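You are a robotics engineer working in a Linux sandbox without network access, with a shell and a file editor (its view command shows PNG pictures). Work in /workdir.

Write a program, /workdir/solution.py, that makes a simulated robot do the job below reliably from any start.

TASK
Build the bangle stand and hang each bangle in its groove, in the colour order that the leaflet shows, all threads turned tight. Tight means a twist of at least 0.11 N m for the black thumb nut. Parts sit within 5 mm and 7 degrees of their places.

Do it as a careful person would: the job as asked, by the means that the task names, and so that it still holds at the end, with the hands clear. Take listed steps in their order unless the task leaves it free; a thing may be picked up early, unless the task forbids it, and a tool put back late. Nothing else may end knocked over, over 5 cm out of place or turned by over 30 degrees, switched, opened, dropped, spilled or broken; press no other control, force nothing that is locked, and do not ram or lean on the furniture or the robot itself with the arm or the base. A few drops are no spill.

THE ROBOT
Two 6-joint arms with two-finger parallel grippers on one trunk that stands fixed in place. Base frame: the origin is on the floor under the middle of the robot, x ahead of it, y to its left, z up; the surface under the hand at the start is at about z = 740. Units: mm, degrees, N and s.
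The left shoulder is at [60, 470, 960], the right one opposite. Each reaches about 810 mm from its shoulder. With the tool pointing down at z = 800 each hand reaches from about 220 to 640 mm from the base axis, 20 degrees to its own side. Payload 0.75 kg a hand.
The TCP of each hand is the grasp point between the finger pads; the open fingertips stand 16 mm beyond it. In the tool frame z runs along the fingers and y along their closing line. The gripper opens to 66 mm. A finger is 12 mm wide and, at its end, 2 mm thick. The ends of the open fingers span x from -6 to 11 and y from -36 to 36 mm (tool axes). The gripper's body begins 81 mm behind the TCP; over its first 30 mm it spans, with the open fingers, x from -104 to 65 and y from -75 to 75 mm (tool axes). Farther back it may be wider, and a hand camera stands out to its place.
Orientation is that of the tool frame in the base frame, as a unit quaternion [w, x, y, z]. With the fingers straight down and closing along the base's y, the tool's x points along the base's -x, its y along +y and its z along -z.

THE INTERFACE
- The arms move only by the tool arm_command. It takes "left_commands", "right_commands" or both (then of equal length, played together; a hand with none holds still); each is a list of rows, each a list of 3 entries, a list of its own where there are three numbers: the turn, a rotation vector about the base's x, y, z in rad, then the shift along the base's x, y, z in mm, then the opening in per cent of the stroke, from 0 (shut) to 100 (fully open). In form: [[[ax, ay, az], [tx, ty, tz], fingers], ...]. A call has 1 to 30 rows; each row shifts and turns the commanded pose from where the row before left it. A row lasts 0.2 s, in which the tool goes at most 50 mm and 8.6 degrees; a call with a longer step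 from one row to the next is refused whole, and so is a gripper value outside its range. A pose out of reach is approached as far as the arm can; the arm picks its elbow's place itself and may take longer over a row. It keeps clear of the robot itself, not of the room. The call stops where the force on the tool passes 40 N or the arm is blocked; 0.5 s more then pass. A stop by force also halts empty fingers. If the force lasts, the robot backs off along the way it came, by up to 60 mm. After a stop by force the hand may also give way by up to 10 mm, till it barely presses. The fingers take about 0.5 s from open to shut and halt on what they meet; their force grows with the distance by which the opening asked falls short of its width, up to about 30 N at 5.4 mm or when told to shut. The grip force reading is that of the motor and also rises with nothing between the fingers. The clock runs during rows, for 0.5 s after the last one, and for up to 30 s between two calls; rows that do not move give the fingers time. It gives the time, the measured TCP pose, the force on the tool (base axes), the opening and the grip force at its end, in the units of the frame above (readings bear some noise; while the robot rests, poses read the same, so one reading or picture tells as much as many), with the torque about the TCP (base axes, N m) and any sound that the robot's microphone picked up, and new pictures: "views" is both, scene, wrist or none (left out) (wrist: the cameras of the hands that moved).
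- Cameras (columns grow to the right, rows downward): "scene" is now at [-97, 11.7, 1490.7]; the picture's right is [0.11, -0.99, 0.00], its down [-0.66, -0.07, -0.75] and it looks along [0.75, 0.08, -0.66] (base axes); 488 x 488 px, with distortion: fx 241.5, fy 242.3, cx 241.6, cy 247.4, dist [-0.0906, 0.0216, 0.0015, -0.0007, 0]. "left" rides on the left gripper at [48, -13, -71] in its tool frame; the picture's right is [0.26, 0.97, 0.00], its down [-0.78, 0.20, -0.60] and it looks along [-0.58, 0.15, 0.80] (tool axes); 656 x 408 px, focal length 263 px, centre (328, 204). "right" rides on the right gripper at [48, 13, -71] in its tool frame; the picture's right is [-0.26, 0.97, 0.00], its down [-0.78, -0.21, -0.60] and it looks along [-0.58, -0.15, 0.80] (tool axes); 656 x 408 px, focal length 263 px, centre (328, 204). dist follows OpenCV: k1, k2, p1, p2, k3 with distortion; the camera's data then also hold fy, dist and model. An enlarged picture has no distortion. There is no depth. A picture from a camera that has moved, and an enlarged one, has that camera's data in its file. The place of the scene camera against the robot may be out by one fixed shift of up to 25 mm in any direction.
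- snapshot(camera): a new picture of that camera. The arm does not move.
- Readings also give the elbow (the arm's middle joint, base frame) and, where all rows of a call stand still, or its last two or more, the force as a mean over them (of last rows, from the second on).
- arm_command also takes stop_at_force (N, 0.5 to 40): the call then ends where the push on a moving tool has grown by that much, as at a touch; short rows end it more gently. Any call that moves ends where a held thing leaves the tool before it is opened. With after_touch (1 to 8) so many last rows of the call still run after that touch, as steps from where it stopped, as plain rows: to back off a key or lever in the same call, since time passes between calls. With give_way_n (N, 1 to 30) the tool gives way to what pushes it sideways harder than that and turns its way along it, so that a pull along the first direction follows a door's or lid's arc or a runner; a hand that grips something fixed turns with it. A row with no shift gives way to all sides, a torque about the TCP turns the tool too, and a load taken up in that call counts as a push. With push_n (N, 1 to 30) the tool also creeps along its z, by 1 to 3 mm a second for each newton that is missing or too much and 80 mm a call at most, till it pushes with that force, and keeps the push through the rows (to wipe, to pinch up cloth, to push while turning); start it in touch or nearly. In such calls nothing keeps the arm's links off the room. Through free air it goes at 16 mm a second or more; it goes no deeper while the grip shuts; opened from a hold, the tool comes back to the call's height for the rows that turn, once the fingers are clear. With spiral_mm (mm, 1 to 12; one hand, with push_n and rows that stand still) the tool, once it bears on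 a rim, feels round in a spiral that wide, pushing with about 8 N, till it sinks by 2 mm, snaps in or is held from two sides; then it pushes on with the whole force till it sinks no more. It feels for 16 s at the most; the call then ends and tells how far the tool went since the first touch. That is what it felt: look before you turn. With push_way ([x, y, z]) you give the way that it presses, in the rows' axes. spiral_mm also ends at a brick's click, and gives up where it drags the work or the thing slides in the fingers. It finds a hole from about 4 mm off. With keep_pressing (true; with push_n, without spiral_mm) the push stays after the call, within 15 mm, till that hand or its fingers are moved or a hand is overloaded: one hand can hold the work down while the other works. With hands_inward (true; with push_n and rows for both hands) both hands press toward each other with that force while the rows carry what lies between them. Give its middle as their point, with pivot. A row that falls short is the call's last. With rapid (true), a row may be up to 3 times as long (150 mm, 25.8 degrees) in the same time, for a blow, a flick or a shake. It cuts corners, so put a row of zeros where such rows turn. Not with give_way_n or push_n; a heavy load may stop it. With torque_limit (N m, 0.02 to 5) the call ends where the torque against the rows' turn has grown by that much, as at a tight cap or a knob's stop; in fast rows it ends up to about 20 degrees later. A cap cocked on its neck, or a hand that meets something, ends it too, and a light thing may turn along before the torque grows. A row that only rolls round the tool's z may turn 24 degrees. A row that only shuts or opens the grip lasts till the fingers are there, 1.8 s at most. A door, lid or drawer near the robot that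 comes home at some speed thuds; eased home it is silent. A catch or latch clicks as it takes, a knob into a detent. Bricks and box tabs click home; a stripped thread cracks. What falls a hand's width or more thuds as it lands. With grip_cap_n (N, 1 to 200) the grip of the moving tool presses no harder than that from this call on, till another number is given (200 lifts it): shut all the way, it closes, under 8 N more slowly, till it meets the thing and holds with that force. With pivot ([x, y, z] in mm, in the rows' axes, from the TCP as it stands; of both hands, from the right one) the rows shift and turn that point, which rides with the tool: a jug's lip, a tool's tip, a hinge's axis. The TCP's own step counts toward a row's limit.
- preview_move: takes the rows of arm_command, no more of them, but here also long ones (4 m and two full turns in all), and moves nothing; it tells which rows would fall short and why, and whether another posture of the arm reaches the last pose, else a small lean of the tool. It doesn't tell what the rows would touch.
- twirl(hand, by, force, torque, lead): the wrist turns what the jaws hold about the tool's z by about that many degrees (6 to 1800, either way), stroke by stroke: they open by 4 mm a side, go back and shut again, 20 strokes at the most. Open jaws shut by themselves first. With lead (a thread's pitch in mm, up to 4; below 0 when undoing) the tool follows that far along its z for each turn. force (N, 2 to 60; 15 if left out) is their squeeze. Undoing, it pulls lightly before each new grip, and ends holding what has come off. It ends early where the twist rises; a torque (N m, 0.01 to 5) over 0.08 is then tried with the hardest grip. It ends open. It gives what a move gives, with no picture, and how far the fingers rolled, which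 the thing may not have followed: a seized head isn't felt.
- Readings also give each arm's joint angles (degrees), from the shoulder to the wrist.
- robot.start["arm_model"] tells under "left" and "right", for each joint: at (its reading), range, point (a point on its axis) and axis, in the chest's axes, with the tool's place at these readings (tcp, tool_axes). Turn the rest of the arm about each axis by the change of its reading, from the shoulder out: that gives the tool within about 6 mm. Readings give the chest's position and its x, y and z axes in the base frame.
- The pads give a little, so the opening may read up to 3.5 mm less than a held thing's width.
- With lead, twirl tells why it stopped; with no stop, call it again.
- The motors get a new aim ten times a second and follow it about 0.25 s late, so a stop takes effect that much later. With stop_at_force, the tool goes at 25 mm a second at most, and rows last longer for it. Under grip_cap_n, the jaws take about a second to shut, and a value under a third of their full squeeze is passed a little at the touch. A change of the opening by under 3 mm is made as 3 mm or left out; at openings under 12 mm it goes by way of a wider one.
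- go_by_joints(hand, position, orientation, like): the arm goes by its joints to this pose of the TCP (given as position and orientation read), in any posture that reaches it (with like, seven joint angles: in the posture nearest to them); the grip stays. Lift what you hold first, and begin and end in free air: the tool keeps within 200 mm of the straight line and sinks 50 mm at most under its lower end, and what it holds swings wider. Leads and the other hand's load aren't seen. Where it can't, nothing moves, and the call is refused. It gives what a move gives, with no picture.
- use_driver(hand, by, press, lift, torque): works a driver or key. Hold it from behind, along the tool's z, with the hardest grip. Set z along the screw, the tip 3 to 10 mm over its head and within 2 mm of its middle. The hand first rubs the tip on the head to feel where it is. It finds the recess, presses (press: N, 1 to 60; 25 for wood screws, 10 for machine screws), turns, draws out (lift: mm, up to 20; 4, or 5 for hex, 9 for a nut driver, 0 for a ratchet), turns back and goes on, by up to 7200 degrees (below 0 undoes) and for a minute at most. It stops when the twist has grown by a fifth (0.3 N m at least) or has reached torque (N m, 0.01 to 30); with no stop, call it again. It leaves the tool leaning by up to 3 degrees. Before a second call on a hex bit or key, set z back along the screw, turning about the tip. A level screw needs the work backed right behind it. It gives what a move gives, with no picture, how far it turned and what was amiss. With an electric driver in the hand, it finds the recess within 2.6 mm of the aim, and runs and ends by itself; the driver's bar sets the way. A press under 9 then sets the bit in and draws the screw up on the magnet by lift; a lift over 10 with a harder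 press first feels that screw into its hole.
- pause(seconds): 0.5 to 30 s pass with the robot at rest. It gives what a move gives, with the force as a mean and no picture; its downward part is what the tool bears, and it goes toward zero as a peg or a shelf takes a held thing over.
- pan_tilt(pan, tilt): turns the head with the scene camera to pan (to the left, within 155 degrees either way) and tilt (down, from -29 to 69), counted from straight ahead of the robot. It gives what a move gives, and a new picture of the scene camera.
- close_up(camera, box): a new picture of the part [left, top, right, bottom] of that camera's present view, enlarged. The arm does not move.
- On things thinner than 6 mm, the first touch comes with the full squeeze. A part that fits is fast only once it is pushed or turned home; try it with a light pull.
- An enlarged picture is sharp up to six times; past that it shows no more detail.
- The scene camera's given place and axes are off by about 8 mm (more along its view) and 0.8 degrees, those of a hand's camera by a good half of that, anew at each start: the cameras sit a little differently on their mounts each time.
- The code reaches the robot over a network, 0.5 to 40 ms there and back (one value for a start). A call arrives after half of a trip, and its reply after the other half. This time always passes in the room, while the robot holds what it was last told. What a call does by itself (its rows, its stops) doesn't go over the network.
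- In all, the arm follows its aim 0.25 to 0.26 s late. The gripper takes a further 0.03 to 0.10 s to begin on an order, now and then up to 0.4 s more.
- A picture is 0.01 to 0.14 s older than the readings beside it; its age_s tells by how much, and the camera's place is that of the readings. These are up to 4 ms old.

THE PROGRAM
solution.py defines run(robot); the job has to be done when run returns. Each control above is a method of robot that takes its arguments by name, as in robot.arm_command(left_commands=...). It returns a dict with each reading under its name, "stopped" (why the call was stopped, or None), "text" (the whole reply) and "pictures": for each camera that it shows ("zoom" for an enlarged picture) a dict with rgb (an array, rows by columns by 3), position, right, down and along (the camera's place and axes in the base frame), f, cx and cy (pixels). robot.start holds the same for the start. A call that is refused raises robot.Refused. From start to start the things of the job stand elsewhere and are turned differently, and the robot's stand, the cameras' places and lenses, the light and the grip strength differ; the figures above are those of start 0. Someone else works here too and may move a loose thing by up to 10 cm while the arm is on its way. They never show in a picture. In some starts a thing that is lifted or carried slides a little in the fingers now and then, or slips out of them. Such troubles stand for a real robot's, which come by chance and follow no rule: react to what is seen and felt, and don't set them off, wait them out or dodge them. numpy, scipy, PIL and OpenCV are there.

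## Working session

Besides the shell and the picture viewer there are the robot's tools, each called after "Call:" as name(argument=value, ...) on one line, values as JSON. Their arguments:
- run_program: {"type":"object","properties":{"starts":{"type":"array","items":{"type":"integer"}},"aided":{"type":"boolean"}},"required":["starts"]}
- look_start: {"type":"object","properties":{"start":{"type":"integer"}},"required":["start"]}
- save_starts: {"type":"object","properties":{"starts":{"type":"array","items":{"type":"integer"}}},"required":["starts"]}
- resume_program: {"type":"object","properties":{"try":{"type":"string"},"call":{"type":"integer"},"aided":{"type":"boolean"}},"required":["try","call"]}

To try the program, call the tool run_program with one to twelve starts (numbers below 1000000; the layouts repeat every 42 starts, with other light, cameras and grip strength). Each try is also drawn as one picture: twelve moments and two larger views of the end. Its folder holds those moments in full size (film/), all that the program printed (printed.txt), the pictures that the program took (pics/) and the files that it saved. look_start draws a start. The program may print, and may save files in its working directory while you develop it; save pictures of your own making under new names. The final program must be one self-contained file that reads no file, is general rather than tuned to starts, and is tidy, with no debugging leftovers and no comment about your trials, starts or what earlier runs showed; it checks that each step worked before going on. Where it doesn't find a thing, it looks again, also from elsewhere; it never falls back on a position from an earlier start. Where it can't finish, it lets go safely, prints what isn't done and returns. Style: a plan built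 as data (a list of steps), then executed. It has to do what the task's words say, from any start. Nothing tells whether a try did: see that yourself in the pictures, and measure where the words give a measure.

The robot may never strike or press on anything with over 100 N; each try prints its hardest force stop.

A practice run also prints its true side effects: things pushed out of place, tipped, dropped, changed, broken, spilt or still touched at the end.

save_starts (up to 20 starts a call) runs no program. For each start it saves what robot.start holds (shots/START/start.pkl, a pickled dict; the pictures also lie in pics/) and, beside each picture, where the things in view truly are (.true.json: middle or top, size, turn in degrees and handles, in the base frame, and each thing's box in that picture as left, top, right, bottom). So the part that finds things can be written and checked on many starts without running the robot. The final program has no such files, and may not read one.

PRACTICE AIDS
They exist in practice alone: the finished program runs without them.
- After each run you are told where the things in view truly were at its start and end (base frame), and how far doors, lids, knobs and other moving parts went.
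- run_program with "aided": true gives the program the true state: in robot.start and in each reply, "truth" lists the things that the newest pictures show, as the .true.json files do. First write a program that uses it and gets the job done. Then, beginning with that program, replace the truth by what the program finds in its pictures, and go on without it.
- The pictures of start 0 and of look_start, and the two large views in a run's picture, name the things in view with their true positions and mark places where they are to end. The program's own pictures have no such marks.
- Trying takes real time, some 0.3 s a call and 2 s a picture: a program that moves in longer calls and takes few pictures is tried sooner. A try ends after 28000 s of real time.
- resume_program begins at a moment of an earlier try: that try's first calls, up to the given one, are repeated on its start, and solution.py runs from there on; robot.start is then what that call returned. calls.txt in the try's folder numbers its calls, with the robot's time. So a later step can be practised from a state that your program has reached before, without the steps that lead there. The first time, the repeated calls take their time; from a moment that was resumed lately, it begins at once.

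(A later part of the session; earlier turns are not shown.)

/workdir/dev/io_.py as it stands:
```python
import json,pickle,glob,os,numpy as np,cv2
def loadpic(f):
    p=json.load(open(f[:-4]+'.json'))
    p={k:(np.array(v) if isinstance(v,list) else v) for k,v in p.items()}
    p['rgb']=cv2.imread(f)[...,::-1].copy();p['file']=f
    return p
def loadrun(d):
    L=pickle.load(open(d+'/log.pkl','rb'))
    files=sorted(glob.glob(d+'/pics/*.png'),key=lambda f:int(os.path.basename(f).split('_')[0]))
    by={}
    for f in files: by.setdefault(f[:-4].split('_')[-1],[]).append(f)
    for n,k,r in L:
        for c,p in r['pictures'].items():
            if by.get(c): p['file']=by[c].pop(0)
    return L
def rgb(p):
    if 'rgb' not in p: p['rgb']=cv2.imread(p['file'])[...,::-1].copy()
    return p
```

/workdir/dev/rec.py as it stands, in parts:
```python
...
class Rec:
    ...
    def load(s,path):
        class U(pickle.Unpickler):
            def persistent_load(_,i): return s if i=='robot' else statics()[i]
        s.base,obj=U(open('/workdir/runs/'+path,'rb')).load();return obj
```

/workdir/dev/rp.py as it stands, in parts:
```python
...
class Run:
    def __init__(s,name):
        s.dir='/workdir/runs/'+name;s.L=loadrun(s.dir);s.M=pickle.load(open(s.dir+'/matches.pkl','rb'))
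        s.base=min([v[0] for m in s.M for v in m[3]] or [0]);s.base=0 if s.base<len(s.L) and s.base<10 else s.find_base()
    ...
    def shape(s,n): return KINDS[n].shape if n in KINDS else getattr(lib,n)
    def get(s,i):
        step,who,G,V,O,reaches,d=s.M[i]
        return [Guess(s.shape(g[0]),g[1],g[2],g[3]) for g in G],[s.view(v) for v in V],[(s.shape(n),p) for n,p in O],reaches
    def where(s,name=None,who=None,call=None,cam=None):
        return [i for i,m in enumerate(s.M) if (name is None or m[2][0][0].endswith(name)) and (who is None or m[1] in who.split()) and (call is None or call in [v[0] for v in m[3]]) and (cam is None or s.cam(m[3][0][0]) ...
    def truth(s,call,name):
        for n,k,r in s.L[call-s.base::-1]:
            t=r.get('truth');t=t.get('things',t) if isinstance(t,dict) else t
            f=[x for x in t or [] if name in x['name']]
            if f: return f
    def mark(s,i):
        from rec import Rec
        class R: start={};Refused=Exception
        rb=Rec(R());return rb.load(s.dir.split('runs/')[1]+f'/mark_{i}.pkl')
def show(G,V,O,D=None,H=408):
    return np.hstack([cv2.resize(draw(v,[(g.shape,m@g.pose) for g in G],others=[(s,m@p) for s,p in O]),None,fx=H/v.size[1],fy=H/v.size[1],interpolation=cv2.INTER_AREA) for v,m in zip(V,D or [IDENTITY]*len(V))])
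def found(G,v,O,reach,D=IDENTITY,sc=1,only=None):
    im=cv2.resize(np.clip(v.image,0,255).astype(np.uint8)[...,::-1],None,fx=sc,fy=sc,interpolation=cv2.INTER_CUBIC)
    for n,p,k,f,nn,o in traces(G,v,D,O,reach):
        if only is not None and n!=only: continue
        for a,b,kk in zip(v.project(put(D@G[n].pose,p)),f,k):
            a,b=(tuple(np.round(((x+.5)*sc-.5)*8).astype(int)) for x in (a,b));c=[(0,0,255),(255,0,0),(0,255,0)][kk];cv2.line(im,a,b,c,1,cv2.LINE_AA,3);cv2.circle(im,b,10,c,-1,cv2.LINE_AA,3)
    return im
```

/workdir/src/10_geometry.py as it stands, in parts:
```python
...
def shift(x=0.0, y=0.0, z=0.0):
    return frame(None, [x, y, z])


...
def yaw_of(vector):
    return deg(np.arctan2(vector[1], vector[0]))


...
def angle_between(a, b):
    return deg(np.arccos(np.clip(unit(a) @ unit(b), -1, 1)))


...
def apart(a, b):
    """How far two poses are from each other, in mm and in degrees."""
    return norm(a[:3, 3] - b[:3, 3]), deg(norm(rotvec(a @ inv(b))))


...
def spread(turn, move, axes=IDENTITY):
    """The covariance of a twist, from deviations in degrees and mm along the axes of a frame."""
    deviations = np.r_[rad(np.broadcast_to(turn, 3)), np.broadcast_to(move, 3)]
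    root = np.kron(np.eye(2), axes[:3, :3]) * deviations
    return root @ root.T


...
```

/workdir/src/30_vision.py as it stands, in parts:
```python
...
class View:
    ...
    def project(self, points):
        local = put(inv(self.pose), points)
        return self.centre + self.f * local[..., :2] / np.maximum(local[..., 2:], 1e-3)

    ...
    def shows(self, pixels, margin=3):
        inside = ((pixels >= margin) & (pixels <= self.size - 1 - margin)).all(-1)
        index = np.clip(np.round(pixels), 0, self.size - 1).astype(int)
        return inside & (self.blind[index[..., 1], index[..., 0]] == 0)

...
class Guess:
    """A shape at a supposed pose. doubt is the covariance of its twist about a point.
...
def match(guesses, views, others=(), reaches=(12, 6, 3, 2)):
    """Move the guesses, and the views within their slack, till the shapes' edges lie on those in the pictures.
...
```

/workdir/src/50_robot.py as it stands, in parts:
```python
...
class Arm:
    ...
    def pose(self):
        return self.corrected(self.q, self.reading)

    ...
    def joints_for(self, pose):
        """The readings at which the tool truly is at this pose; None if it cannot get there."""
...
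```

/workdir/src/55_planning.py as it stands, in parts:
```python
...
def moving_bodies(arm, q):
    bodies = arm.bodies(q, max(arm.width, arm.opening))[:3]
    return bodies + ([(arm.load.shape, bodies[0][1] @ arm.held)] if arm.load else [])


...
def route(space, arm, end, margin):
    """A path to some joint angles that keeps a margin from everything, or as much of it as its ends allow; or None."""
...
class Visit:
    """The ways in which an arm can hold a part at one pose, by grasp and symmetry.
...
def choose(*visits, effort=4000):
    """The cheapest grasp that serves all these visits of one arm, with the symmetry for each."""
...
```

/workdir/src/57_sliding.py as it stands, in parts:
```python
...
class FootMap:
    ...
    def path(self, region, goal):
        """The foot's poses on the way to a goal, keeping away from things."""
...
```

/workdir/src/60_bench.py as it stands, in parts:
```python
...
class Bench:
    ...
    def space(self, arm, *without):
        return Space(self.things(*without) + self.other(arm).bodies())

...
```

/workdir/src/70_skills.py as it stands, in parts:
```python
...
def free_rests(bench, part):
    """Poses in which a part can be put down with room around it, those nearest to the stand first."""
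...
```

```bash
cd /workdir; sed -n '505,522p' runs/041_start232/log.txt | cut -c1-150; grep -n "^Trying\|GAVE" runs/041_start232/log.txt | cut -c1-110| sed -n '4,30p'; cd dev; cat > t_a.py <<'E'
from rp import *
R=Run('041_start232')
I=[i for i in R.where(who='locate_foot search_foot') if 1268<R.M[i][3][0][0]<1274]
print([(R.M[i][1],R.M[i][3][0][0],round(R.M[i][2][0][5],2)) for i in I][:30])
G,V,O,re=R.get(I[0]);D=match(G,V,O,re);v=V[0]
a=show(G,V,O,D,600)
b=cv2.resize((np.clip(v.image,0,255)*(1-0.5*(v.blind>0))[...,None]+[0,90,0]*(v.blind>0)[...,None]).astype(np.uint8)[...,::-1],(600,600))
cv2.imwrite('/tmp/m.jpg',np.hstack([a,b]))
print(R.truth(1272,'foot')[:1],G[0].start[:3,3])
E
/tmp/py t_a.py
```

```text
  1048 measure [(0.78, 178), (0.81, 287)] chg [2.1, 1.7] at [0.1, 1.8, -1.1] [-0.5, -0.0, 1.7] drift [0.9, 0.3, 0.6] par [0.2, 0.3]
== 21 put the blue bangle in its place (call 1048, sim 1076, real 1980, cpu 106)
  1049 travel right [527.9, -179.2, 858.0] tilt 16 q [34, 38, 73, -7, 57, 38] off [-1.4, -2.2, 0.1]
  1050 sight_part [-1.0, -0.3, 0.3] 3.4 0.78 40
  1054 settle [-1.6, -0.7, 0.2] -> [-0.2, -0.0, 0.8] 0.2 n 3 
  1057 settle [0.9, 1.9, 1.7] -> [0.0, -0.4, -0.4] 0.3 n 2 
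  1058 grip 11.1
  1061 travel right [381.4, 86.8, 903.2] tilt 40 q [62, 40, 67, -14, 35, 21] off [-1.2, -0.3, 1.0]
Trying to put the blue bangle in its place: the foot is not in sight
Trying to put the blue bangle in its place: the foot is not in sight
Trying to put the blue bangle in its place: the foot is not in sight
  1071 foot [481.5, 7.4] 49.5 0.18 vs expected [0.0, 0.0]
  1072 travel right [376.3, 80.9, 895.7] tilt 48 q [63, 37, 79, -32, 20, -140] off [-1.3, -0.7, -2.2]
  1073 foot [494.9, -4.2] 49.6 0.09 vs expected [17.8, 0.1]
  1076 measure [(0.6, 177), (0.26, 76)] chg [2.0, 2.5] at [-3.2, 102.5, 12.6] [0.3, -0.0, -2.2] drift [0.5, 0.3, 0.2] par [1.9, 0.7]
  1077 travel right [387.7, 68.4, 889.5] tilt 64 q [62, 37, 91, -124, 19, 130] off [3.4, -1.5, -0.2]
  1078 foot [482.0, 7.0] 49.9 0.21 vs expected [17.2, 0.3]
  1081 measure [(0.61, 188), (0.77, 179)] chg [0.8, 0.5] at [5.1, 61.8, 13.0] [-0.6, 0.0, -1.1] drift [0.5, 0.0, 0.6] par [2.7, 0.6]
515:Trying to put the blue bangle in its place: the foot is not in sight
601:Trying to put the teal bangle in its place: the foot is not in sight
602:Trying to put the teal bangle in its place: the foot is not in sight
603:Trying to put the teal bangle in its place: the foot is not in sight
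604:Trying to put the teal bangle in its place: the foot is not in sight
605:Trying to put the teal bangle in its place: the foot is not in sight
606:GAVE UP
638:Trying to check the stand: the teal bangle is no longer where it was
685:Trying to check the stand: the teal bangle is nowhere to be seen
734:Trying to check the stand: the teal bangle is nowhere to be seen
783:Trying to check the stand: the teal bangle is nowhere to be seen
832:Trying to check the stand: the teal bangle is nowhere to be seen
833:GAVE UP
[('locate_foot', 1270, np.float64(0.34)), ('locate_foot', 1270, np.float64(0.34)), ('locate_foot', 1270, np.float64(0.1)), ('locate_foot', 1270, np.float64(0.12)), ('locate_foot', 1270, np.float64(0.09)), ('locate_foot', 1270, np.float64(0.22)), ('locate_foot', 1270, np.float64(0.21)), ('locate_foot', 1270, np.float64(0.21)), ('locate_foot', 1270, np.float64(0.01)), ('locate_foot', 1270, np.float64(0.03)), ('locate_foot', 1270, np.float64(0.05)), ('locate_foot', 1270, np.float64(0.07)), ('locate_foot', 1270, np.float64(0.24)), ('locate_foot', 1270, np.float64(0.24)), ('locate_foot', 1270, np.float64(0.03)), ('locate_foot', 1270, np.float64(0.03)), ('locate_foot', 1270, np.float64(0.04)), ('locate_foot', 1270, np.float64(0.23)), ('locate_foot', 1270, np.float64(0.12)), ('locate_foot', 1270, np.float64(0.16)), ('locate_foot', 1270, np.float64(0.06)), ('locate_foot', 1270, np.float64(0.11)), ('locate_foot', 1270, np.float64(0.03)), ('locate_foot', 1270, np.float64(0.06)), ('locate_foot', 1270, np.float64(0.12)), ('locate_foot', 1270, np.float64(0.11)), ('locate_foot', 1270, np.float64(0.08)), ('locate_foot', 1270, np.float64(0.14)), ('locate_foot', 1270, np.float64(0.04)), ('locate_foot', 1270, np.float64(0.04))]
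[{'name': 'bangle stand foot', 'centre': [485.0, 17.0, 752.0], 'size': [160.0, 240.0, 24.0], 'yaw': -40.0, 'tilt': 0, 'foot_top_z': [740.0, 764.0]}] [481.22   7.42 764.  ]
```

View /tmp/m.jpg

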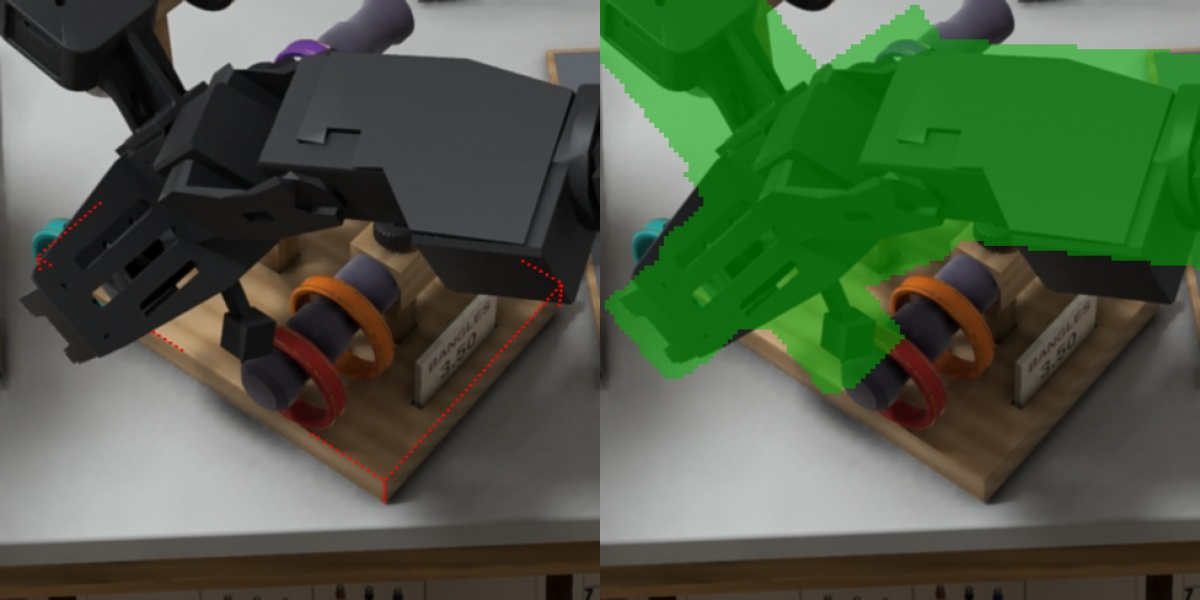

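```bash
cd /workdir; ls -d runs/03[6-9]* runs/04* | tr '\n' ' '; nproc; free -g | head -2; cat dev/rec.py | head -50; cat dev/io_.py | head -40; cat /tmp/py
```

```text
runs/036_start134 runs/037_start200 runs/037_start201 runs/037_start202 runs/037_start203 runs/037_start204 runs/037_start205 runs/037_start206 runs/037_start207 runs/038_start0 runs/039_start0 runs/040_start0 runs/041_start218 runs/041_start223 runs/041_start228 runs/041_start231 runs/041_start232 runs/041_start233 runs/041_start234 runs/041_start251 2
               total        used        free      shared  buff/cache   available
Mem:               3           0           3           0           0           3
import pickle,numpy as np,io
def statics():
    import lib
    out={}
    def walk(n,o,d):
        if type(o).__name__ in('Shape','Kind'):
            out[n]=o
            if type(o).__name__=='Kind': walk(n+'.shape',o.shape,d)
        elif isinstance(o,dict) and d<2:
            for k,v in o.items(): walk(f'{n}[{k}]',v,d+1)
    for n,o in vars(lib).items():
        if n.isupper(): walk(n,o,0)
    return out
class Rec:
    "logs every call"
    def __init__(s,robot):
        s._r=robot;s.log=[('start',{},s._strip(robot.start))];s.start=robot.start;s.Refused=robot.Refused;s.base=0
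    def _strip(s,r):
        o={k:v for k,v in r.items() if k!='pictures'}
        o['pictures']={c:{k:v for k,v in p.items() if k!='rgb'} for c,p in r.get('pictures',{}).items()}
        return o
    def __getattr__(s,n):
        f=getattr(s._r,n)
        def g(**k):
            r=f(**k);s.log.append((n,k,s._strip(r)));return r
        return g
    def save(s): pickle.dump(s.log,open('log.pkl','wb'))
    def calls(s): return s.base+len(s.log)-1
    def mark(s,name,obj):
        names={id(o):n for n,o in statics().items()}
        class P(pickle.Pickler):
            def persistent_id(_,o): return 'robot' if o is s else names.get(id(o))
        P(open(f'mark_{name}.pkl','wb')).dump((s.calls(),obj))
    def load(s,path):
        class U(pickle.Unpickler):
            def persistent_load(_,i): return s if i=='robot' else statics()[i]
        s.base,obj=U(open('/workdir/runs/'+path,'rb')).load();return obj
import json,pickle,glob,os,numpy as np,cv2
def loadpic(f):
    p=json.load(open(f[:-4]+'.json'))
    p={k:(np.array(v) if isinstance(v,list) else v) for k,v in p.items()}
    p['rgb']=cv2.imread(f)[...,::-1].copy();p['file']=f
    return p
def loadrun(d):
    L=pickle.load(open(d+'/log.pkl','rb'))
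    files=sorted(glob.glob(d+'/pics/*.png'),key=lambda f:int(os.path.basename(f).split('_')[0]))
    by={}
    for f in files: by.setdefault(f[:-4].split('_')[-1],[]).append(f)
    for n,k,r in L:
        for c,p in r['pictures'].items():
            if by.get(c): p['file']=by[c].pop(0)
    return L
def rgb(p):
    if 'rgb' not in p: p['rgb']=cv2.imread(p['file'])[...,::-1].copy()
    return p
#!/bin/bash
cd /workdir/dev; OMP_NUM_THREADS=1 OPENBLAS_NUM_THREADS=1 PYTHONPATH=/workdir/dev:$PYTHONPATH exec python "$@"
```

```bash
cd /workdir; cat src/10_geometry.py | sed -n 1,133p
```

```text
"""Builds the bangle stand and hangs the bangles, by sight, with two soft arms."""

from collections import namedtuple
from contextlib import suppress
from functools import cached_property, lru_cache
from itertools import chain, combinations, islice, product, starmap, takewhile

import cv2
import numpy as np
from scipy import ndimage
from scipy.linalg import block_diag
from scipy.optimize import linear_sum_assignment
from scipy.spatial.transform import Rotation

# ---------------------------------------------------------------- geometry

EX, EY, EZ = np.eye(3)
IDENTITY = np.eye(4)
rad, deg, norm = np.radians, np.degrees, np.linalg.norm


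class Trouble(Exception):
    """A step did not work out."""


class Stopped(Trouble):
    """The robot has ended a move early."""


def rot(vector):
    return Rotation.from_rotvec(vector).as_matrix()


def rotvec(matrix):
    return Rotation.from_matrix(matrix[:3, :3]).as_rotvec()


def frame(turn=None, place=None):
    out = IDENTITY.copy()
    if turn is not None:
        out[:3, :3] = turn
    if place is not None:
        out[:3, 3] = place
    return out


def spin(axis, angle):
    """The matrix that turns about a coordinate axis (0, 1 or 2)."""
    out, i, j = IDENTITY[:3, :3].copy(), (axis + 1) % 3, (axis + 2) % 3
    out[i, i] = out[j, j] = np.cos(angle)
    out[j, i] = np.sin(angle)
    out[i, j] = -out[j, i]
    return out


def shift(x=0.0, y=0.0, z=0.0):
    return frame(None, [x, y, z])


def turned(x=0.0, y=0.0, z=0.0):
    return frame(spin(2, rad(z)) @ spin(1, rad(y)) @ spin(0, rad(x)))


def level(place, yaw=0.0):
    return frame(spin(2, rad(yaw)), place)


def tool_pose(place, yaw=0.0, tilt=0.0):
    """Fingers down, camera facing yaw, the fingers then swung that way by tilt."""
    return frame(spin(2, rad(yaw)) @ spin(1, np.pi - rad(tilt)), place)


def inv(pose):
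    return frame(pose[:3, :3].T, -pose[:3, :3].T @ pose[:3, 3])


def put(pose, points):
    return np.asarray(points, float) @ pose[:3, :3].T + pose[:3, 3]


def unit(vectors):
    vectors = np.asarray(vectors, float)
    return vectors / np.maximum(norm(vectors, axis=-1, keepdims=True), 1e-12)


def yaw_of(vector):
    return deg(np.arctan2(vector[1], vector[0]))


def heading(yaw):
    return np.array([np.cos(rad(yaw)), np.sin(rad(yaw)), 0.0])


def wrap(angle):
    return (angle + 180) % 360 - 180


def angle_between(a, b):
    return deg(np.arccos(np.clip(unit(a) @ unit(b), -1, 1)))


def turn_about(point, vector):
    turn = rot(vector)
    return frame(turn, point - turn @ point)


def twist(motion, point):
    """A rigid motion as its rotation vector and the shift of one point."""
    return np.r_[rotvec(motion), put(motion, point) - point]


def apart(a, b):
    """How far two poses are from each other, in mm and in degrees."""
    return norm(a[:3, 3] - b[:3, 3]), deg(norm(rotvec(a @ inv(b))))


def near(a, b, distance, angle):
    return (np.less(apart(a, b), (distance, angle))).all()


def blend(a, b, share):
    return frame(rot(share * rotvec(b @ inv(a))) @ a[:3, :3], a[:3, 3] + share * (b[:3, 3] - a[:3, 3]))


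def spread(turn, move, axes=IDENTITY):
    """The covariance of a twist, from deviations in degrees and mm along the axes of a frame."""
    deviations = np.r_[rad(np.broadcast_to(turn, 3)), np.broadcast_to(move, 3)]
    root = np.kron(np.eye(2), axes[:3, :3]) * deviations
    return root @ root.T


def first(item):
    return item[0]
```

```bash
cd /workdir/dev; cat > t_foot.py <<'E'
from rp import *
import glob,os
rows=[]
for d in sorted(glob.glob('/workdir/runs/0[34]*')):
    if not os.path.exists(d+'/matches.pkl') or int(os.path.basename(d)[:3]) not in(37,41): continue
    R=Run(os.path.basename(d));seen=set()
    for i in R.where(who='locate_foot'):
        c=R.M[i][3][0][0]
        if c in seen: continue
        seen.add(c);G,V,O,re=R.get(i);e=G[0].start;v=V[0];t=R.truth(c,'stand foot')
        if not t: continue
        t=t[0];out=[]
        for sh in(FOOT_FACE,FOOT):
            g=Guess(sh,e,ON_TABLE).fit(V,O,(6,5,2));cov=np.linalg.inv(g.info+np.linalg.inv(ON_TABLE))
            out+=[g.share,g.count,*g.pose[:2,3],yaw_of(g.pose[:3,0]),np.sqrt(np.linalg.eigvalsh(cov[3:5,3:5]).max())]
        rows.append((os.path.basename(d),i,c,R.M[i][0],[*t['centre'][:2],t['yaw']],[*e[:2,3],yaw_of(e[:3,0])],v.shows(v.project(put(e,FOOT.points))).mean(),out))
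        R.L[c-R.base][2]['pictures']['zoom'].pop('rgb',None)
pickle.dump(rows,open('/tmp/foot.pkl','wb'));print(len(rows))
E
time /tmp/py t_foot.py; cat > t_b.py <<'E'
import pickle,numpy as np
from collections import defaultdict
rows=pickle.load(open('/tmp/foot.pkl','rb'));g=defaultdict(list)
for r in rows: g[r[0],tuple(r[4])].append(r)
T=[]
for k,rs in g.items():
    good=[r[7][2:5] for r in rs if r[7][0]>.6 and r[6]>.6]
    if len(good)<3: continue
    ref=np.median(good,0)
    for r in rs:
        o=r[7];T.append([r[6],o[0],o[1],np.hypot(*(o[2:4]-ref[:2])),abs(o[4]-ref[2]),o[5],o[6],o[7],np.hypot(*(o[8:10]-ref[:2])),abs(o[10]-ref[2]),o[11],np.hypot(*(r[5][:2]-ref[:2]))])
        if T[-1][3]>2 or T[-1][8]>3 or o[0]<.45 or o[6]<.5: print(r[0][4:],r[2],r[3][:22],np.round(T[-1],2).tolist())
T=np.array(T);print(len(T));np.set_printoptions(suppress=True,precision=2,linewidth=150)
print('vis share n err yaw sd | share n err yaw sd | experr');print(np.percentile(T,[1,5,25,50,75,95,99],axis=0))
E
/tmp/py t_b.py | tail -50
```

```text
1207
start204 165 put the short post in  [0.83, 0.65, 124.0, 11.48, 0.06, 0.13, 0.77, 175.0, 10.55, 0.05, 0.1, 10.65]
start232 1062 put the blue bangle in [0.47, 0.44, 38.0, 0.22, 0.1, 0.24, 0.82, 122.0, 0.53, 0.02, 0.12, 0.25]
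start232 1065 put the blue bangle in [0.47, 0.43, 38.0, 0.2, 0.1, 0.24, 0.83, 124.0, 0.54, 0.02, 0.12, 0.25]
start232 1068 put the blue bangle in [0.47, 0.43, 38.0, 0.24, 0.12, 0.24, 0.83, 121.0, 0.53, 0.02, 0.12, 0.25]
start232 1078 put the blue bangle in [0.34, 0.26, 11.0, 17.76, 0.12, 8.0, 0.28, 20.0, 17.74, 0.11, 7.99, 17.76]
start232 1270 put the teal bangle in [0.48, 0.34, 32.0, 0.36, 0.2, 0.32, 0.76, 114.0, 0.52, 0.02, 0.13, 0.47]
start232 1273 put the teal bangle in [0.48, 0.34, 32.0, 0.29, 0.17, 0.31, 0.76, 115.0, 0.51, 0.03, 0.12, 0.47]
start232 1276 put the teal bangle in [0.48, 0.35, 33.0, 0.27, 0.13, 0.28, 0.76, 116.0, 0.52, 0.03, 0.12, 0.47]
start232 1279 put the teal bangle in [0.48, 0.35, 33.0, 0.3, 0.17, 0.29, 0.76, 116.0, 0.52, 0.03, 0.12, 0.47]
start232 1282 put the teal bangle in [0.48, 0.36, 34.0, 0.35, 0.19, 0.3, 0.76, 118.0, 0.52, 0.03, 0.12, 0.47]
1025
vis share n err yaw sd | share n err yaw sd | experr
[[  0.4    0.48  38.     0.     0.     0.08   0.76 106.     0.03   0.     0.08   0.06]
 [  0.53   0.93  93.     0.01   0.     0.09   0.9  136.     0.07   0.     0.08   0.1 ]
 [  0.87   0.99 162.     0.03   0.     0.1    0.98 230.     0.12   0.01   0.09   0.18]
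 [  1.     1.   174.     0.05   0.01   0.11   1.   257.     0.18   0.02   0.09   0.27]
 [  1.     1.   224.     0.11   0.03   0.12   1.   282.     0.25   0.05   0.1    0.49]
 [  1.     1.   258.     0.31   0.08   0.18   1.   328.     0.42   0.11   0.14   0.76]
 [  1.     1.   258.     0.5    0.17   0.29   1.   352.76   0.53   0.18   0.2    1.94]]
real	1m19.006s
user	1m13.386s
sys	0m1.605s
```

```bash
cd /workdir/dev; cat > t_slide.py <<'E'
from rp import *
import glob,os,time
rows=[];t0=time.time();n=0
for d in sorted(glob.glob('/workdir/runs/0[34]*'))[int(sys.argv[1])::2]:
    if not os.path.exists(d+'/matches.pkl') or int(os.path.basename(d)[:3]) not in(37,41): continue
    R=Run(os.path.basename(d));steps=set()
    for i in R.where(who='measure'):
        if R.M[i][0] in steps or not R.M[i][0].startswith('put'): continue
        steps.add(R.M[i][0]);G,V,O,re=R.get(i);name=R.M[i][2][0][0];out=[]
        for z in(0,-7,-14):
            g=Guess(G[0].shape,G[0].start,G[0].doubt,G[0].about,shift(z=z));b=Guess(G[1].shape,G[1].start,G[1].doubt)
            match([g,b],V,O,(8,8,4,2) if z else (16,16,8,4,2));n+=1
            out.append((round(g.share,2),int(g.count),np.round(put(g.pose,g.shape.middle)-put(g.start,g.shape.middle),1).tolist(),round(apart(g.pose,g.start)[1],1)))
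        sc=[o[0]**2*o[1] for o in out];k=int(np.argmax(sc))
        if norm(np.subtract(out[k][2],out[0][2]))>2 or norm(out[k][2])>4: print(os.path.basename(d)[4:],V[0].call,name,'ratio',round(sc[k]/max(sc[0],1e-6),2),str(out[0]).replace('np.float64',''),k,str(out[k]).replace('np.float64',''),flush=True)
        for v in V: R.L[v.call-R.base][2]['pictures']['zoom'].pop('rgb',None)
print(n,(time.time()-t0)/n)
E
/tmp/py t_slide.py 0 > /tmp/o0 & /tmp/py t_slide.py 1 > /tmp/o1; wait; cat /tmp/o0 /tmp/o1
```

```text
start206 368 long roll ratio 1.0 ((0.86), 209, [2.7, -0.3, 3.6], (2.6)) 0 ((0.86), 209, [2.7, -0.3, 3.6], (2.6))
start233 120 sign ratio 1.0 ((0.83), 223, [1.1, -0.0, 3.9], (0.6)) 0 ((0.83), 223, [1.1, -0.0, 3.9], (0.6))
start233 954 white bangle ratio 1.02 ((0.51), 163, [0.2, -0.2, 0.2], (1.5)) 1 ((0.51), 166, [0.3, -1.4, -2.5], (1.8))
start233 982 black bangle ratio 1.0 ((0.6), 165, [-0.6, -5.3, 1.2], (2.9)) 0 ((0.6), 165, [-0.6, -5.3, 1.2], (2.9))
387 0.2515817748175727
start201 135 sign ratio 1.05 ((0.82), 213, [1.7, -0.2, -5.7], (1.4)) 2 ((0.83), 218, [1.5, -0.1, -5.7], (1.4))
start201 721 nut ratio 1.0 ((0.51), 56, [4.5, -0.4, 0.9], (0.4)) 0 ((0.51), 56, [4.5, -0.4, 0.9], (0.4))
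start201 1091 white bangle ratio 1.11 ((0.53), 140, [-0.4, -0.4, -0.6], (1.2)) 1 ((0.52), 161, [-0.8, -1.3, -4.0], (0.6))
start205 128 sign ratio 1.0 ((0.2), 32, [-4.6, -0.4, 0.7], (1.7)) 0 ((0.2), 32, [-4.6, -0.4, 0.7], (1.7))
start205 168 sign ratio 1.0 ((0.22), 34, [-5.5, 0.2, 0.1], (1.8)) 0 ((0.22), 34, [-5.5, 0.2, 0.1], (1.8))
start232 273 middling post ratio 1.0 ((0.75), 212, [2.7, -1.4, -3.2], (0.9)) 0 ((0.75), 212, [2.7, -1.4, -3.2], (0.9))
start232 1001 orange bangle ratio 1.16 ((0.51), 120, [-0.4, 0.6, 0.7], (1.9)) 2 ((0.54), 124, [-1.1, -0.2, -1.0], (2.4))
start234 134 sign ratio 1.0 ((0.83), 221, [-0.5, 0.1, 4.4], (1.0)) 0 ((0.83), 221, [-0.5, 0.1, 4.4], (1.0))
189 0.26411405316105596
```

```bash
cd /workdir/dev; cat > t_a.py <<'E'
from rp import *
R=Run('041_start228')
I=R.where(name='middling post',who='measure')
G,V,O,re=R.get(I[0]);ims=[]
for z,doubt in product((0,-5,-8,-11,-14),(2.5,8)):
    g=Guess(G[0].shape,G[0].start,spread(2.5,[2.5,2.5,doubt]),G[0].about,shift(z=z));b=Guess(G[1].shape,G[1].start,G[1].doubt)
    D=match([g,b],V,O,(8,8,4,2) if z else (16,16,8,4,2))
    print(z,doubt,round(g.share,2),g.count,np.round(g.pose[:3,3]-g.start[:3,3],1))
    if z==-11 and doubt==8: ims=[found([g,b],v,O,4,m,sc=1.5,only=0) for v,m in zip(V,D)]
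h=min(i.shape[0] for i in ims);cv2.imwrite('/tmp/m.jpg',np.hstack([ims[1][100:700,200:600],ims[2][:600,200:700]]))
E
/tmp/py t_a.py
```

```text
0 2.5 0.72 177 [ 0.5  0.2 -0.2]
0 8 0.85 209 [  0.8  -0.4 -11.6]
-5 2.5 0.73 177 [ 0.5  0.2 -0.1]
-5 8 0.79 194 [ 0.6 -0.  -4.9]
-8 2.5 0.73 179 [0.5 0.3 0.7]
-8 8 0.85 210 [  0.8  -0.4 -11.6]
-11 2.5 0.74 179 [ 0.5  0.2 -0.8]
-11 8 0.85 210 [  0.8  -0.4 -11.6]
-14 2.5 0.73 177 [ 0.5  0.2 -0.3]
-14 8 0.84 209 [  0.8  -0.4 -11.6]
```

View /tmp/m.jpg

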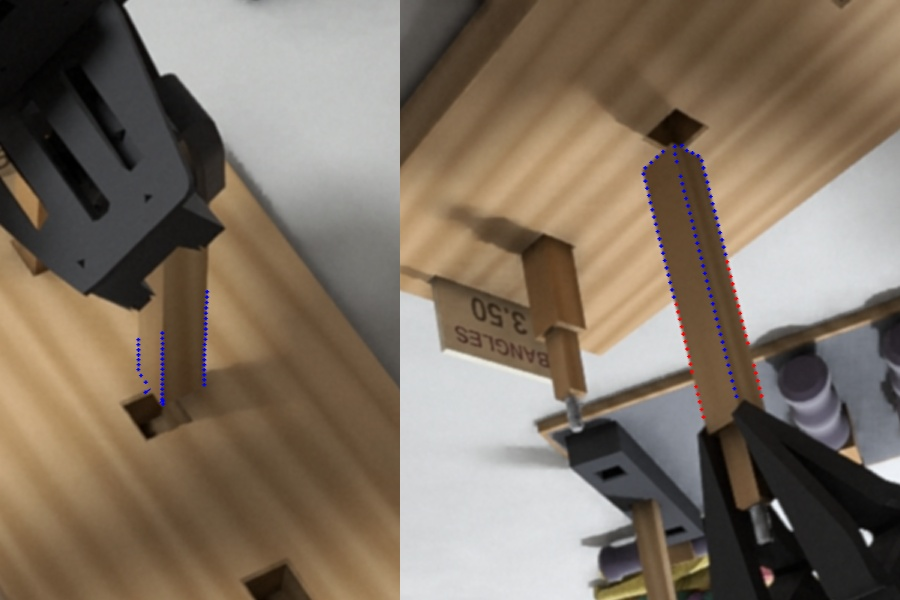

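```bash
cd /workdir/dev; sed -i 's/for z in(0,-7,-14):/for z,dz in((0,2.5),(0,8),(-10,8)):/; s/G\[0\].start,G\[0\].doubt,G\[0\].about/G[0].start,spread(2.5,[2.5,2.5,dz]),G[0].about/; s/if norm(np.subtract(out\[k\]\[2\],out\[0\]\[2\]))>2 or norm(out\[k\]\[2\])>4:/k=1 if sc[1]*1.1>sc[2] else 2\n        if norm(np.subtract(out[k][2],out[0][2]))>1.2:/' t_slide.py; /tmp/py t_slide.py 0 > /tmp/o0 & /tmp/py t_slide.py 1 > /tmp/o1; wait; cat /tmp/o0 /tmp/o1
```

```text
start206 259 middling post ratio 1.02 ((0.91), 113, [1.6, -1.2, -0.9], (0.7)) 1 ((0.92), 113, [2.0, -0.2, -2.1], (1.0))
387 0.2702325092729672
start201 1091 white bangle ratio 1.39 ((0.53), 140, [-0.4, -0.4, -0.6], (1.2)) 2 ((0.56), 174, [-0.3, -1.9, -6.4], (0.2))
start205 128 sign ratio 2.45 ((0.2), 32, [-4.6, -0.4, 0.7], (1.7)) 1 ((0.27), 43, [-4.6, 0.9, -7.4], (1.7))
start228 282 middling post ratio 1.65 ((0.72), 177, [-1.2, 3.7, -0.4], (3.0)) 1 ((0.85), 209, [-0.9, 3.1, -11.7], (3.0))
start232 1001 orange bangle ratio 1.18 ((0.51), 120, [-0.4, 0.6, 0.7], (1.9)) 2 ((0.54), 126, [-0.9, -0.1, -1.1], (2.1))
189 0.2729795912586192
```

```bash
cd /workdir/dev; cat t_plan2.py; cat ed.py; cat lib.py | head -30
```

```text
"planning only: where the foot ends, and what each step costs"
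import os;os.environ['OMP_NUM_THREADS']=os.environ['OPENBLAS_NUM_THREADS']='1'
from mock import *
import sys
def setup(seed):
    m=Mock(seed,0,False);b=Bench(m)
    for a in b.arms: a.error=m.hands[a.hand].err.copy()*np.r_[np.full(6,.4),1,1,.4,np.full(16,.4)];a.error[6]=[-12,0,12,22][(seed//2+int(os.environ.get('V',0)))%4];a.q=a.end=a.joints_for(PARK[a.hand]);a.reading=links(a.hand,a.q)[-1]
    D=shift(b.arms[1].error[6]);b.foot.pose,b.foot.place=D@m.foot.pose,'foot';b.fixtures=[(s,D@p) for s,p in m.fix];b.edge=D@shift(m.edge,0,TABLE)
    for o in m.bodies[1:]: p=Part(o.name,o.pose[:3,3]);p.pose=D@o.pose;b.parts.append(p)
    n=0
    for done in range(6):
        fl=FootMap(b)
        for arm,grasp,region,goal in fl.strokes(.7*done**2):
            tool=b.foot.pose@grasp.pose
            if tightness(Space(b.things(b.foot)),arm,[tool,tool@shift(z=-STANDOFF)],grasp.opening)<np.inf:
                b.foot.pose=fl.path(region,goal)[-1];n+=1;break
        else: break
    return m,b,n
def costs(b,stop=None):
    out={}
    for name,pl in PLACES.items():
        if name==stop: return out
        parts=[p for p in b.parts if p.name==pl.part and not p.place]
        c,part,ch,goal=min((best_move(b,p,name) for p in parts),key=first)
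        if not ch.arm: c=100+min(choose(place_visit(b,a,part,name,part.kind.grasps)).cost for a in b.arms)
        out[name]=c;part.pose,part.place=b.target(name),name
    return out
if __name__=='__main__':
    for seed in map(int,sys.argv[1:]):
        m,b,n=setup(seed);c=costs(b);F=b.foot.pose
        print(seed,f'edge {m.edge:.0f} foot {F[:2,3].round()} {yaw_of(F[:3,0]):.0f} n{n}',{k:round(float(v)) if v<np.inf else 'X' for k,v in c.items() if v>7},flush=True)
"dev: sub(file-prefix, old, new)"
import glob
def sub(f,old,new,n=1):
    p=glob.glob(f'/workdir/src/{f}*')[0] if f[0].isdigit() else '/workdir/dev/'+f;s=open(p).read()
    assert s.count(old)>=1 and (n==0 or s.count(old)==n),(f,old[:60],s.count(old));open(p,'w').write(s.replace(old,new))
def between(f,a,b,new):
    p=glob.glob(f'/workdir/src/{f}*')[0];s=open(p).read();i=s.index(a);j=s.index(b,i+1) if b else len(s);open(p,'w').write(s[:i]+new+s[j:])
"dev: the library as a module"
import glob
import os
for _f in sorted(glob.glob('/workdir/src/*.py')):
  if os.path.basename(_f)<os.environ.get('UPTO','99'): exec(compile(open(_f).read(),_f,'exec'))
np.set_printoptions(precision=2,suppress=True,linewidth=170)
def draw(view,items=(),fit=None,sc=1,others=()):
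    im=cv2.resize(np.clip(view.image,0,255).astype(np.uint8)[...,::-1],None,fx=sc,fy=sc,interpolation=cv2.INTER_CUBIC)
    def dot(u,c):
        u=(u+.5)*sc-.5
        if np.abs(u).max()<5000: cv2.circle(im,(int(round(u[0]*8)),int(round(u[1]*8))),5,c,-1,cv2.LINE_AA,3)
    for shape,pose in items:
        for sk in shape.skins:
            for r in visible_edges(shape,sk,pose,view,others,0): dot(view.project(put(pose,r[:3])),(0,0,255))
        if not shape.skins:
            for p in shape.points: dot(view.project(put(pose,p)),(255,0,0))
    return im
def montage(ims,n,out='/tmp/m.png',sc=1):
    H=max(i.shape[0] for i in ims);W=max(i.shape[1] for i in ims);o=np.zeros(((len(ims)+n-1)//n*H,n*W,3),np.uint8)
    for k,i in enumerate(ims): o[k//n*H:k//n*H+i.shape[0],k%n*W:k%n*W+i.shape[1]]=i
    cv2.imwrite(out,o if sc==1 else cv2.resize(o,None,fx=sc,fy=sc,interpolation=cv2.INTER_AREA))
def grid(view,pose,half,step,tick=5,gain=1.):
    c,ok=view.plan(pose,half,step);im=np.ascontiguousarray(np.clip(c*ok[...,None]*gain,0,255).astype(np.uint8)[...,::-1])
    ov=im.copy()
    for x in np.arange(-(half[0]//tick)*tick,half[0],tick):
        u=int(round((x+half[0])/step));cv2.line(ov,(u,0),(u,im.shape[0]),(0,255,0) if x else (0,0,255),1)
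        if x%(2*tick)==0:cv2.putText(im,'%d'%x,(u+1,10),0,.35,(255,255,255),1)
    for y in np.arange(-(half[1]//tick)*tick,half[1],tick):
        u=int(round((y+half[1])/step));cv2.line(ov,(0,u),(im.shape[1],u),(0,255,0) if y else (0,0,255),1)
        if y%(2*tick)==0:cv2.putText(im,'%d'%y,(0,u-1),0,.35,(255,255,255),1)
```

```bash
cd /workdir/dev; cat > t_a.py <<'E'
from rp import *
R=Run('041_start234');b=R.mark(17);arm=b.arms[1];part=arm.load
print(part.name,arm.grasp.cost,arm.pose.round(1),deg(arm.q).round())
grasp=arm.grasp._replace(pose=inv(arm.held));n=0
for pose in free_rests(b,part):
    ch=choose(Visit(b.space(arm),arm,shift(z=1)@pose,30*EZ,part.kind.symmetries,[grasp]),effort=60)
    if ch.arm:
        tool=shift(z=30)@pose@ch.symmetries[0]@grasp.pose;q=arm.joints_for(tool);sp=b.space(arm)
        print(pose[:3,3].round(),pose[2,:3].round(1),round(ch.cost,1),'tilt',round(angle_between(tool[:3,2],-EZ)),deg(q).round(),[round(sp.gap(*x)) for x in moving_bodies(arm,q)],route(sp,arm,q,20) is not None);n+=1
        if n>12: break
E
/tmp/py t_a.py
```

```text
nut 0 [[  -0.9   -0.     0.3  636.1]
 [  -0.     1.     0.  -260.6]
 [  -0.3    0.    -0.9  802.5]
 [   0.     0.     0.     1. ]] [24. 52. 58. -8. 52. 26.]
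[341.  85. 751.] [0. 1. 0.] 8.8 tilt 20 [ 68.  59.  48. -14.  57.  44.] [22, 21, 45, 24] False
[339.  86. 751.] [0. 1. 0.] 5.0 tilt 24 [ 66.  53.  60.  -7.  44. -23.] [30, 15, 35, 25] False
[ 498. -194.  751.] [0. 1. 0.] 3.0 tilt 20 [  29.   56.   54.   14.   84. -124.] [14, 33, 45, 21] True
[ 539. -114.  751.] [0. 1. 0.] 9.8 tilt 20 [ 33.  58.  50.  18.  65. -63.] [12, 9, 45, 30] True
[ 539. -154.  751.] [0. 1. 0.] 8.1 tilt 22 [ 28.  59.  48.  21.  75. -66.] [33, 26, 45, 30] True
[ 538. -154.  751.] [0. 1. 0.] 5.9 tilt 24 [  28.   58.   50.   23.   74. -132.] [33, 19, 45, 30] True
[ 541. -197.  751.] [0. 1. 0.] 4.3 tilt 21 [ 40.  52.  61. -25.  67.  78.] [20, 5, 45, 28] True
[ 539. -194.  751.] [0. 1. 0.] 3.8 tilt 22 [ 25.  54.  57.  22.  72. -71.] [30, 29, 45, 30] True
[ 538. -194.  751.] [0. 1. 0.] 3.7 tilt 21 [  26.   60.   46.   18.   83. -129.] [27, 30, 45, 30] True
[ 581. -115.  751.] [0. 1. 0.] 4.5 tilt 22 [34. 57. 53.  9. 51.  1.] [23, 11, 45, 30] True
[ 579. -114.  751.] [0. 1. 0.] 3.2 tilt 21 [ 33.  61.  44.  14.  62. -64.] [25, 13, 45, 30] True
[ 581. -155.  751.] [0. 1. 0.] 1.7 tilt 22 [30. 52. 63. 11. 47. -5.] [33, 16, 45, 30] True
[ 579. -154.  751.] [0. 1. 0.] 1.7 tilt 21 [ 29.  55.  55.  16.  57. -70.] [34, 18, 45, 30] True
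```

```bash
cd /workdir/runs; for d in 0*; do f=$d/log.txt; [ -f $f ] || f=$d/printed.txt; n=$(grep -c "^ *[0-9]* grip" $f); s=$(grep -h "slipped\|leaves the tool\|left the tool\|not seen in\|stopped:" $f | grep -v "stroke" | cut -c1-150 | sort -u | head -3 | tr '\n' '|'); [ "$n" -gt 5 -o -n "$s" ] && echo "$d grips=$n $s"; done | cut -c1-330
```

```text
013_start0 grips=0     raise Trouble(f"the {self.hand} arm was stopped: {stopped}")|lib.Trouble: the left arm was stopped: stopped in row 15 (left hand): the force on the tool passed its limit at 40 N (the readings are from after the |
023_start0 grips=0 23 27 [-0.52  3.25  0.27] -49.6 [-0.9 -1.5  0.4] [0.06, -0.01, 0.03] 0.0 [ 0.06  1.91 -0.1  -0.27 -0.41  0.84] stopped in row 27 (right hand): the hel|
024_start4 grips=0 stopped: the jaws are shut, and hold nothing|
029_start126 grips=7 
029_start88 grips=4 Trying to put the short post in its place: the left arm was stopped: stopped in row 13 (left hand): the held thing left the tool; the commanded pose i|
029_start90 grips=6 
029_start93 grips=7 Trying to put the low roll in its place: the long roll is not seen in the left hand|
030_start130 grips=13 Trying to put the top nut in its place: the left arm was stopped: stopped in row 1 (left hand): the force on the tool passed its limit at 40 N (the re|
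030_start134 grips=12 Trying to put the top nut in its place: the left arm was stopped: stopped in row 1 (left hand): the force on the tool passed its limit at 40 N (the re|Trying to put the top nut in its place: the nut is not seen in the left hand|
030_start135 grips=12 Trying to put the top nut in its place: the left arm was stopped: stopped in row 1 (left hand): the force on the tool passed its limit at 44 N (the re|Trying to put the top nut in its place: the left arm was stopped: stopped in row 1 (left hand): the force on the tool passed its limit at 46 N (the re|Trying
034_start134 grips=3 Trying to turn the low nut tight: the left arm was stopped: stopped in row 9 (left hand): the held thing left the tool; the commanded pose is now the |Trying to turn the low nut tight: the right arm was stopped: stopped in row 10 (right hand): the held thing left the tool; the commanded pose is now t|Trying 
035_start134 grips=13 
037_start200 grips=22 
037_start201 grips=22 Trying to put the orange bangle in its place: the right arm was stopped: stopped in row 24 (right hand): the held thing left the tool; the commanded p|Trying to put the white bangle in its place: the white bangle is not seen in the right hand|
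037_start202 grips=22 
037_start205 grips=3 Trying to put the short post in its place: the sign is not seen in the right hand|Trying to put the sign in its place: the sign is not seen in the right hand|
037_start206 grips=14 Trying to set the foot where both arms reach it: the right arm was stopped: stopped in row 1 (right hand): the force on the tool passed its limit at 4|Trying to turn the middle nut tight: the right arm was stopped: stopped in row 1 (right hand): the force on the tool passed its limit at 40 N (the rea|Trying
037_start207 grips=14 Trying to turn the low nut tight: the right arm was stopped: stopped in row 10 (right hand): the force on the tool passed its limit at 44 N (the readi|Trying to turn the low nut tight: the right arm was stopped: stopped in row 6 (right hand): the force on the tool passed its limit at 50 N (the readin|
041_start223 grips=23 
041_start231 grips=28 
041_start232 grips=26 
041_start233 grips=23 
041_start234 grips=14 
041_start251 grips=22 
```

```bash
cd /workdir/dev; cat > t_a.py <<'E'
import pickle,glob,numpy as np,os,re
for d in sorted(glob.glob('/workdir/runs/0[234]*')):
    if not os.path.exists(d+'/log.pkl'): continue
    L=pickle.load(open(d+'/log.pkl','rb'))
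    if len(L)<200: continue
    last={};out=[]
    for i,(n,k,r) in enumerate(L):
        t=r.get('truth');t=t.get('things',t) if isinstance(t,dict) else t
        names=[x['name'] for x in t or []]
        for x in t or []:
            if names.count(x['name'])>1: continue
            c=np.array(x['centre'])
            if x['name'] in last:
                j,p=last[x['name']]
                held=any(min(q[2].get('left_width',66),q[2].get('right_width',66))<50 and np.any([row[2]==0 for key in('left_commands','right_commands') for row in q[1].get(key,[])]) for q in L[j:i+1])
                if np.linalg.norm(c-p)>15 and (not held or 'foot' in x['name'] and i>200): out.append(f"{x['name']}@{j}-{i}:{(c-p).astype(int).tolist()}")
            last[x['name']]=(i,c)
    print(os.path.basename(d),len(L),' '.join(out[:5])[:250])
E
/tmp/py t_a.py
```

```text
028_start46 209 
028_start84 203 
029_start126 422 
029_start90 416 
029_start93 399 
030_start130 794 bangle stand foot@513-514:[34, 15, 0] bangle stand foot@519-520:[34, 37, 0]
030_start134 625 short velvet roll@401-402:[-36, -38, 0] short velvet roll@403-404:[-28, -30, 0] bangle stand foot@512-513:[35, 20, 1] bangle stand foot@520-521:[28, 36, -1]
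030_start135 1169 bangle stand foot@572-573:[34, 27, -12] bangle stand foot@578-579:[25, 28, 1] bangle stand foot@588-589:[-2, 3, 17] bangle stand foot@616-617:[-4, -1, -19]
030_start168 419 
034_start134 338 
035_start134 589 
037_start200 1268 
037_start201 1416 
037_start202 1169 
037_start203 235 
037_start204 584 bangle stand foot@94-95:[-28, 6, 0] bangle stand foot@96-97:[-18, 7, 0] bangle stand foot@98-99:[-10, 19, 0]
037_start205 215 
037_start206 1220 bangle stand foot@87-88:[-35, 33, 0]
037_start207 1729 purple bangle@1693-1694:[13, -33, -20] red bangle@1713-1714:[-9, -18, -7] orange bangle@1713-1714:[-9, -13, 1] green bangle@1713-1714:[-7, -19, 0] teal bangle@1713-1714:[-8, -13, -1]
041_start223 1038 
041_start228 348 
041_start231 1339 
041_start232 1621 
041_start233 1156 
041_start234 795 
041_start251 1104 bangle stand foot@107-108:[13, -9, 0]
```

```bash
cd /workdir; awk '/^== .* orange/,/^== .* yellow/' runs/037_start201/log.txt | cut -c1-170 | head -48; cat dev/t_mock.py; wc -l dev/mock.py
```

```text
== 19 put the orange bangle in its place (call 802, sim 826, real 1619, cpu 61)
   804 travel right [412.9, -200.8, 860.7] tilt 1 q [39, 26, 92, 3, 60, 44] off [4.5, 0.5, 2.8]
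   805 sight_part [-3.1, 0.0, -0.0] 0.4 0.97 96
   807 settle [1.8, -0.8, 0.3] -> [0.1, -0.9, -0.1] 0.6 n 1 
   810 settle [-0.3, -1.3, 0.6] -> [1.1, -0.4, 0.6] 0.8 n 2 
   811 grip 11.2
Trying to put the orange bangle in its place: the right arm was stopped: stopped in row 24 (right hand): the held thing left the tool; the commanded pose is now the measu
   815 travel left [290.0, 440.0, 1060.0] tilt 0 q [5, -26, 116, -1, 91, 10] off [-0.5, -0.6, -2.8]
   816 travel right [290.0, -430.0, 1060.0] tilt 0 q [15, -26, 114, 3, 88, 14] off [0.1, 4.3, 12.2]
   819   identify orange bangle [223.5, -69.8, 773.8] 0.37
   820   identify orange bangle [244.8, -80.4, 773.8] 0.34
   820 find orange bangle [248.5, 0.7, 887.9] False
   821 travel left [246.4, 41.5, 987.2] tilt 1 q [67, 20, 77, -2, 85, 3] off [-0.4, 0.4, 1.8]
   822 find orange bangle [248.5, 0.7, 887.9] False
   823 travel left [290.0, 440.0, 1060.0] tilt 0 q [5, -27, 116, -1, 91, 10] off [-0.9, -0.9, -0.3]
   824 find orange bangle [420.7, 130.0, 740.0] False
   826   identify orange bangle [504.8, -211.1, 773.8] 0.0
   827   identify orange bangle [409.5, -244.5, 773.8] 0.0
   828   identify orange bangle [501.8, -253.6, 773.8] 0.0
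   829   identify orange bangle [421.4, -246.0, 773.8] 0.0
   830   identify orange bangle [494.2, -65.6, 773.8] 0.0
   830 find orange bangle [420.7, -130.0, 740.0] False
   831 find orange bangle [420.7, 390.0, 740.0] False
   833   identify orange bangle [400.3, -327.1, 773.8] 0.0
   834   identify orange bangle [501.8, -252.8, 773.8] 0.0
   835   identify orange bangle [497.2, -295.3, 773.8] 0.0
   836   identify orange bangle [404.9, -286.2, 773.8] 0.0
   837   identify orange bangle [492.7, -337.8, 773.8] 0.0
   838   identify orange bangle [489.7, -380.3, 773.8] 0.0
   838 find orange bangle [420.7, -390.0, 740.0] False
   839 find orange bangle [670.7, 130.0, 740.0] False
   841   identify orange bangle [522.0, -215.0, 773.8] 0.0
   841 find orange bangle [670.7, -130.0, 740.0] False
   843   identify orange bangle [658.6, 538.7, 773.8] 0.58
   844   identify orange bangle [607.0, 512.9, 773.8] 0.37
   844 find orange bangle [670.7, 390.0, 740.0] False
   845 find orange bangle [670.7, -390.0, 740.0] False
   846 travel left [401.2, 166.0, 987.2] tilt 1 q [42, 17, 81, -2, 83, 3] off [-1.2, 0.7, -0.7]
   847 find orange bangle [420.7, 130.0, 740.0] False
   848 travel left [290.0, 440.0, 1060.0] tilt 0 q [6, -27, 116, -1, 91, 10] off [-0.9, -1.5, 0.8]
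   849 travel right [402.1, -166.4, 987.2] tilt 1 q [43, 20, 75, 4, 82, -2] off [-0.2, -0.7, 5.7]
   851   identify orange bangle [500.4, -253.7, 773.8] 0.0
   852   identify orange bangle [407.1, -243.1, 773.8] 0.0
   853   identify orange bangle [501.9, -209.7, 773.8] 0.0
   853 find orange bangle [420.7, -130.0, 740.0] False
   854 travel right [290.0, -430.0, 1060.0] tilt 0 q [13, -25, 116, 4, 87, 13] off [0.4, 0.1, -0.2]
   855 travel left [385.1, 410.2, 987.2] tilt 1 q [9, -5, 111, -1, 76, 2] off [-0.2, 0.8, -3.9]
   856 find orange bangle [420.7, 390.0, 740.0] False
import os;os.environ['OMP_NUM_THREADS']=os.environ['OPENBLAS_NUM_THREADS']='1'
from mock import *
import sys,traceback
cv2.setNumThreads(1)
V='-v' in sys.argv;TR=float(os.environ.get('TR',0));STOP=os.environ.get('STOP')
for seed in [int(a) for a in sys.argv[1:] if a.isdigit()]:
    m=Mock(seed,TR,V);b=Bench(m);t0=time.process_time();ok=True
    try:
        for st in PLAN+[HANDS_AWAY]:
            m.step=st.title.replace('put the ','put ').replace(' in its place','');t,c,p,mt=m.t,time.process_time(),m.pics,m.mock_time
            ok=carry_out(b,st,Refused)
            if V: print(f'{m.step}: {m.t-t:.0f}s cpu {time.process_time()-c-(m.mock_time-mt):.1f} pics {m.pics-p}',flush=True)
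            if not ok or (STOP and STOP in st.title): break
    except Exception: traceback.print_exc();ok=False
    F=m.foot.pose;bad=m.verdict()
    print(seed,'OK' if not bad else 'BAD '+m.step+' %d %s'%(len(bad),bad[:2]),f'foot {F[:2,3].round()} {yaw_of(F[:3,0]):.0f} edge {m.edge:.0f} t {m.t:.0f} cpu {time.process_time()-t0-m.mock_time:.0f} calls {m.calls} pics {m.pics}',flush=True)
    if not V:
        for n in m.notes[:12]: print('    ',n)
    if not ok: cv2.imwrite(f'/tmp/fail{seed}.png',m.picture('scene',[120,150,400,430])['rgb'][...,::-1])
261 dev/mock.py
```

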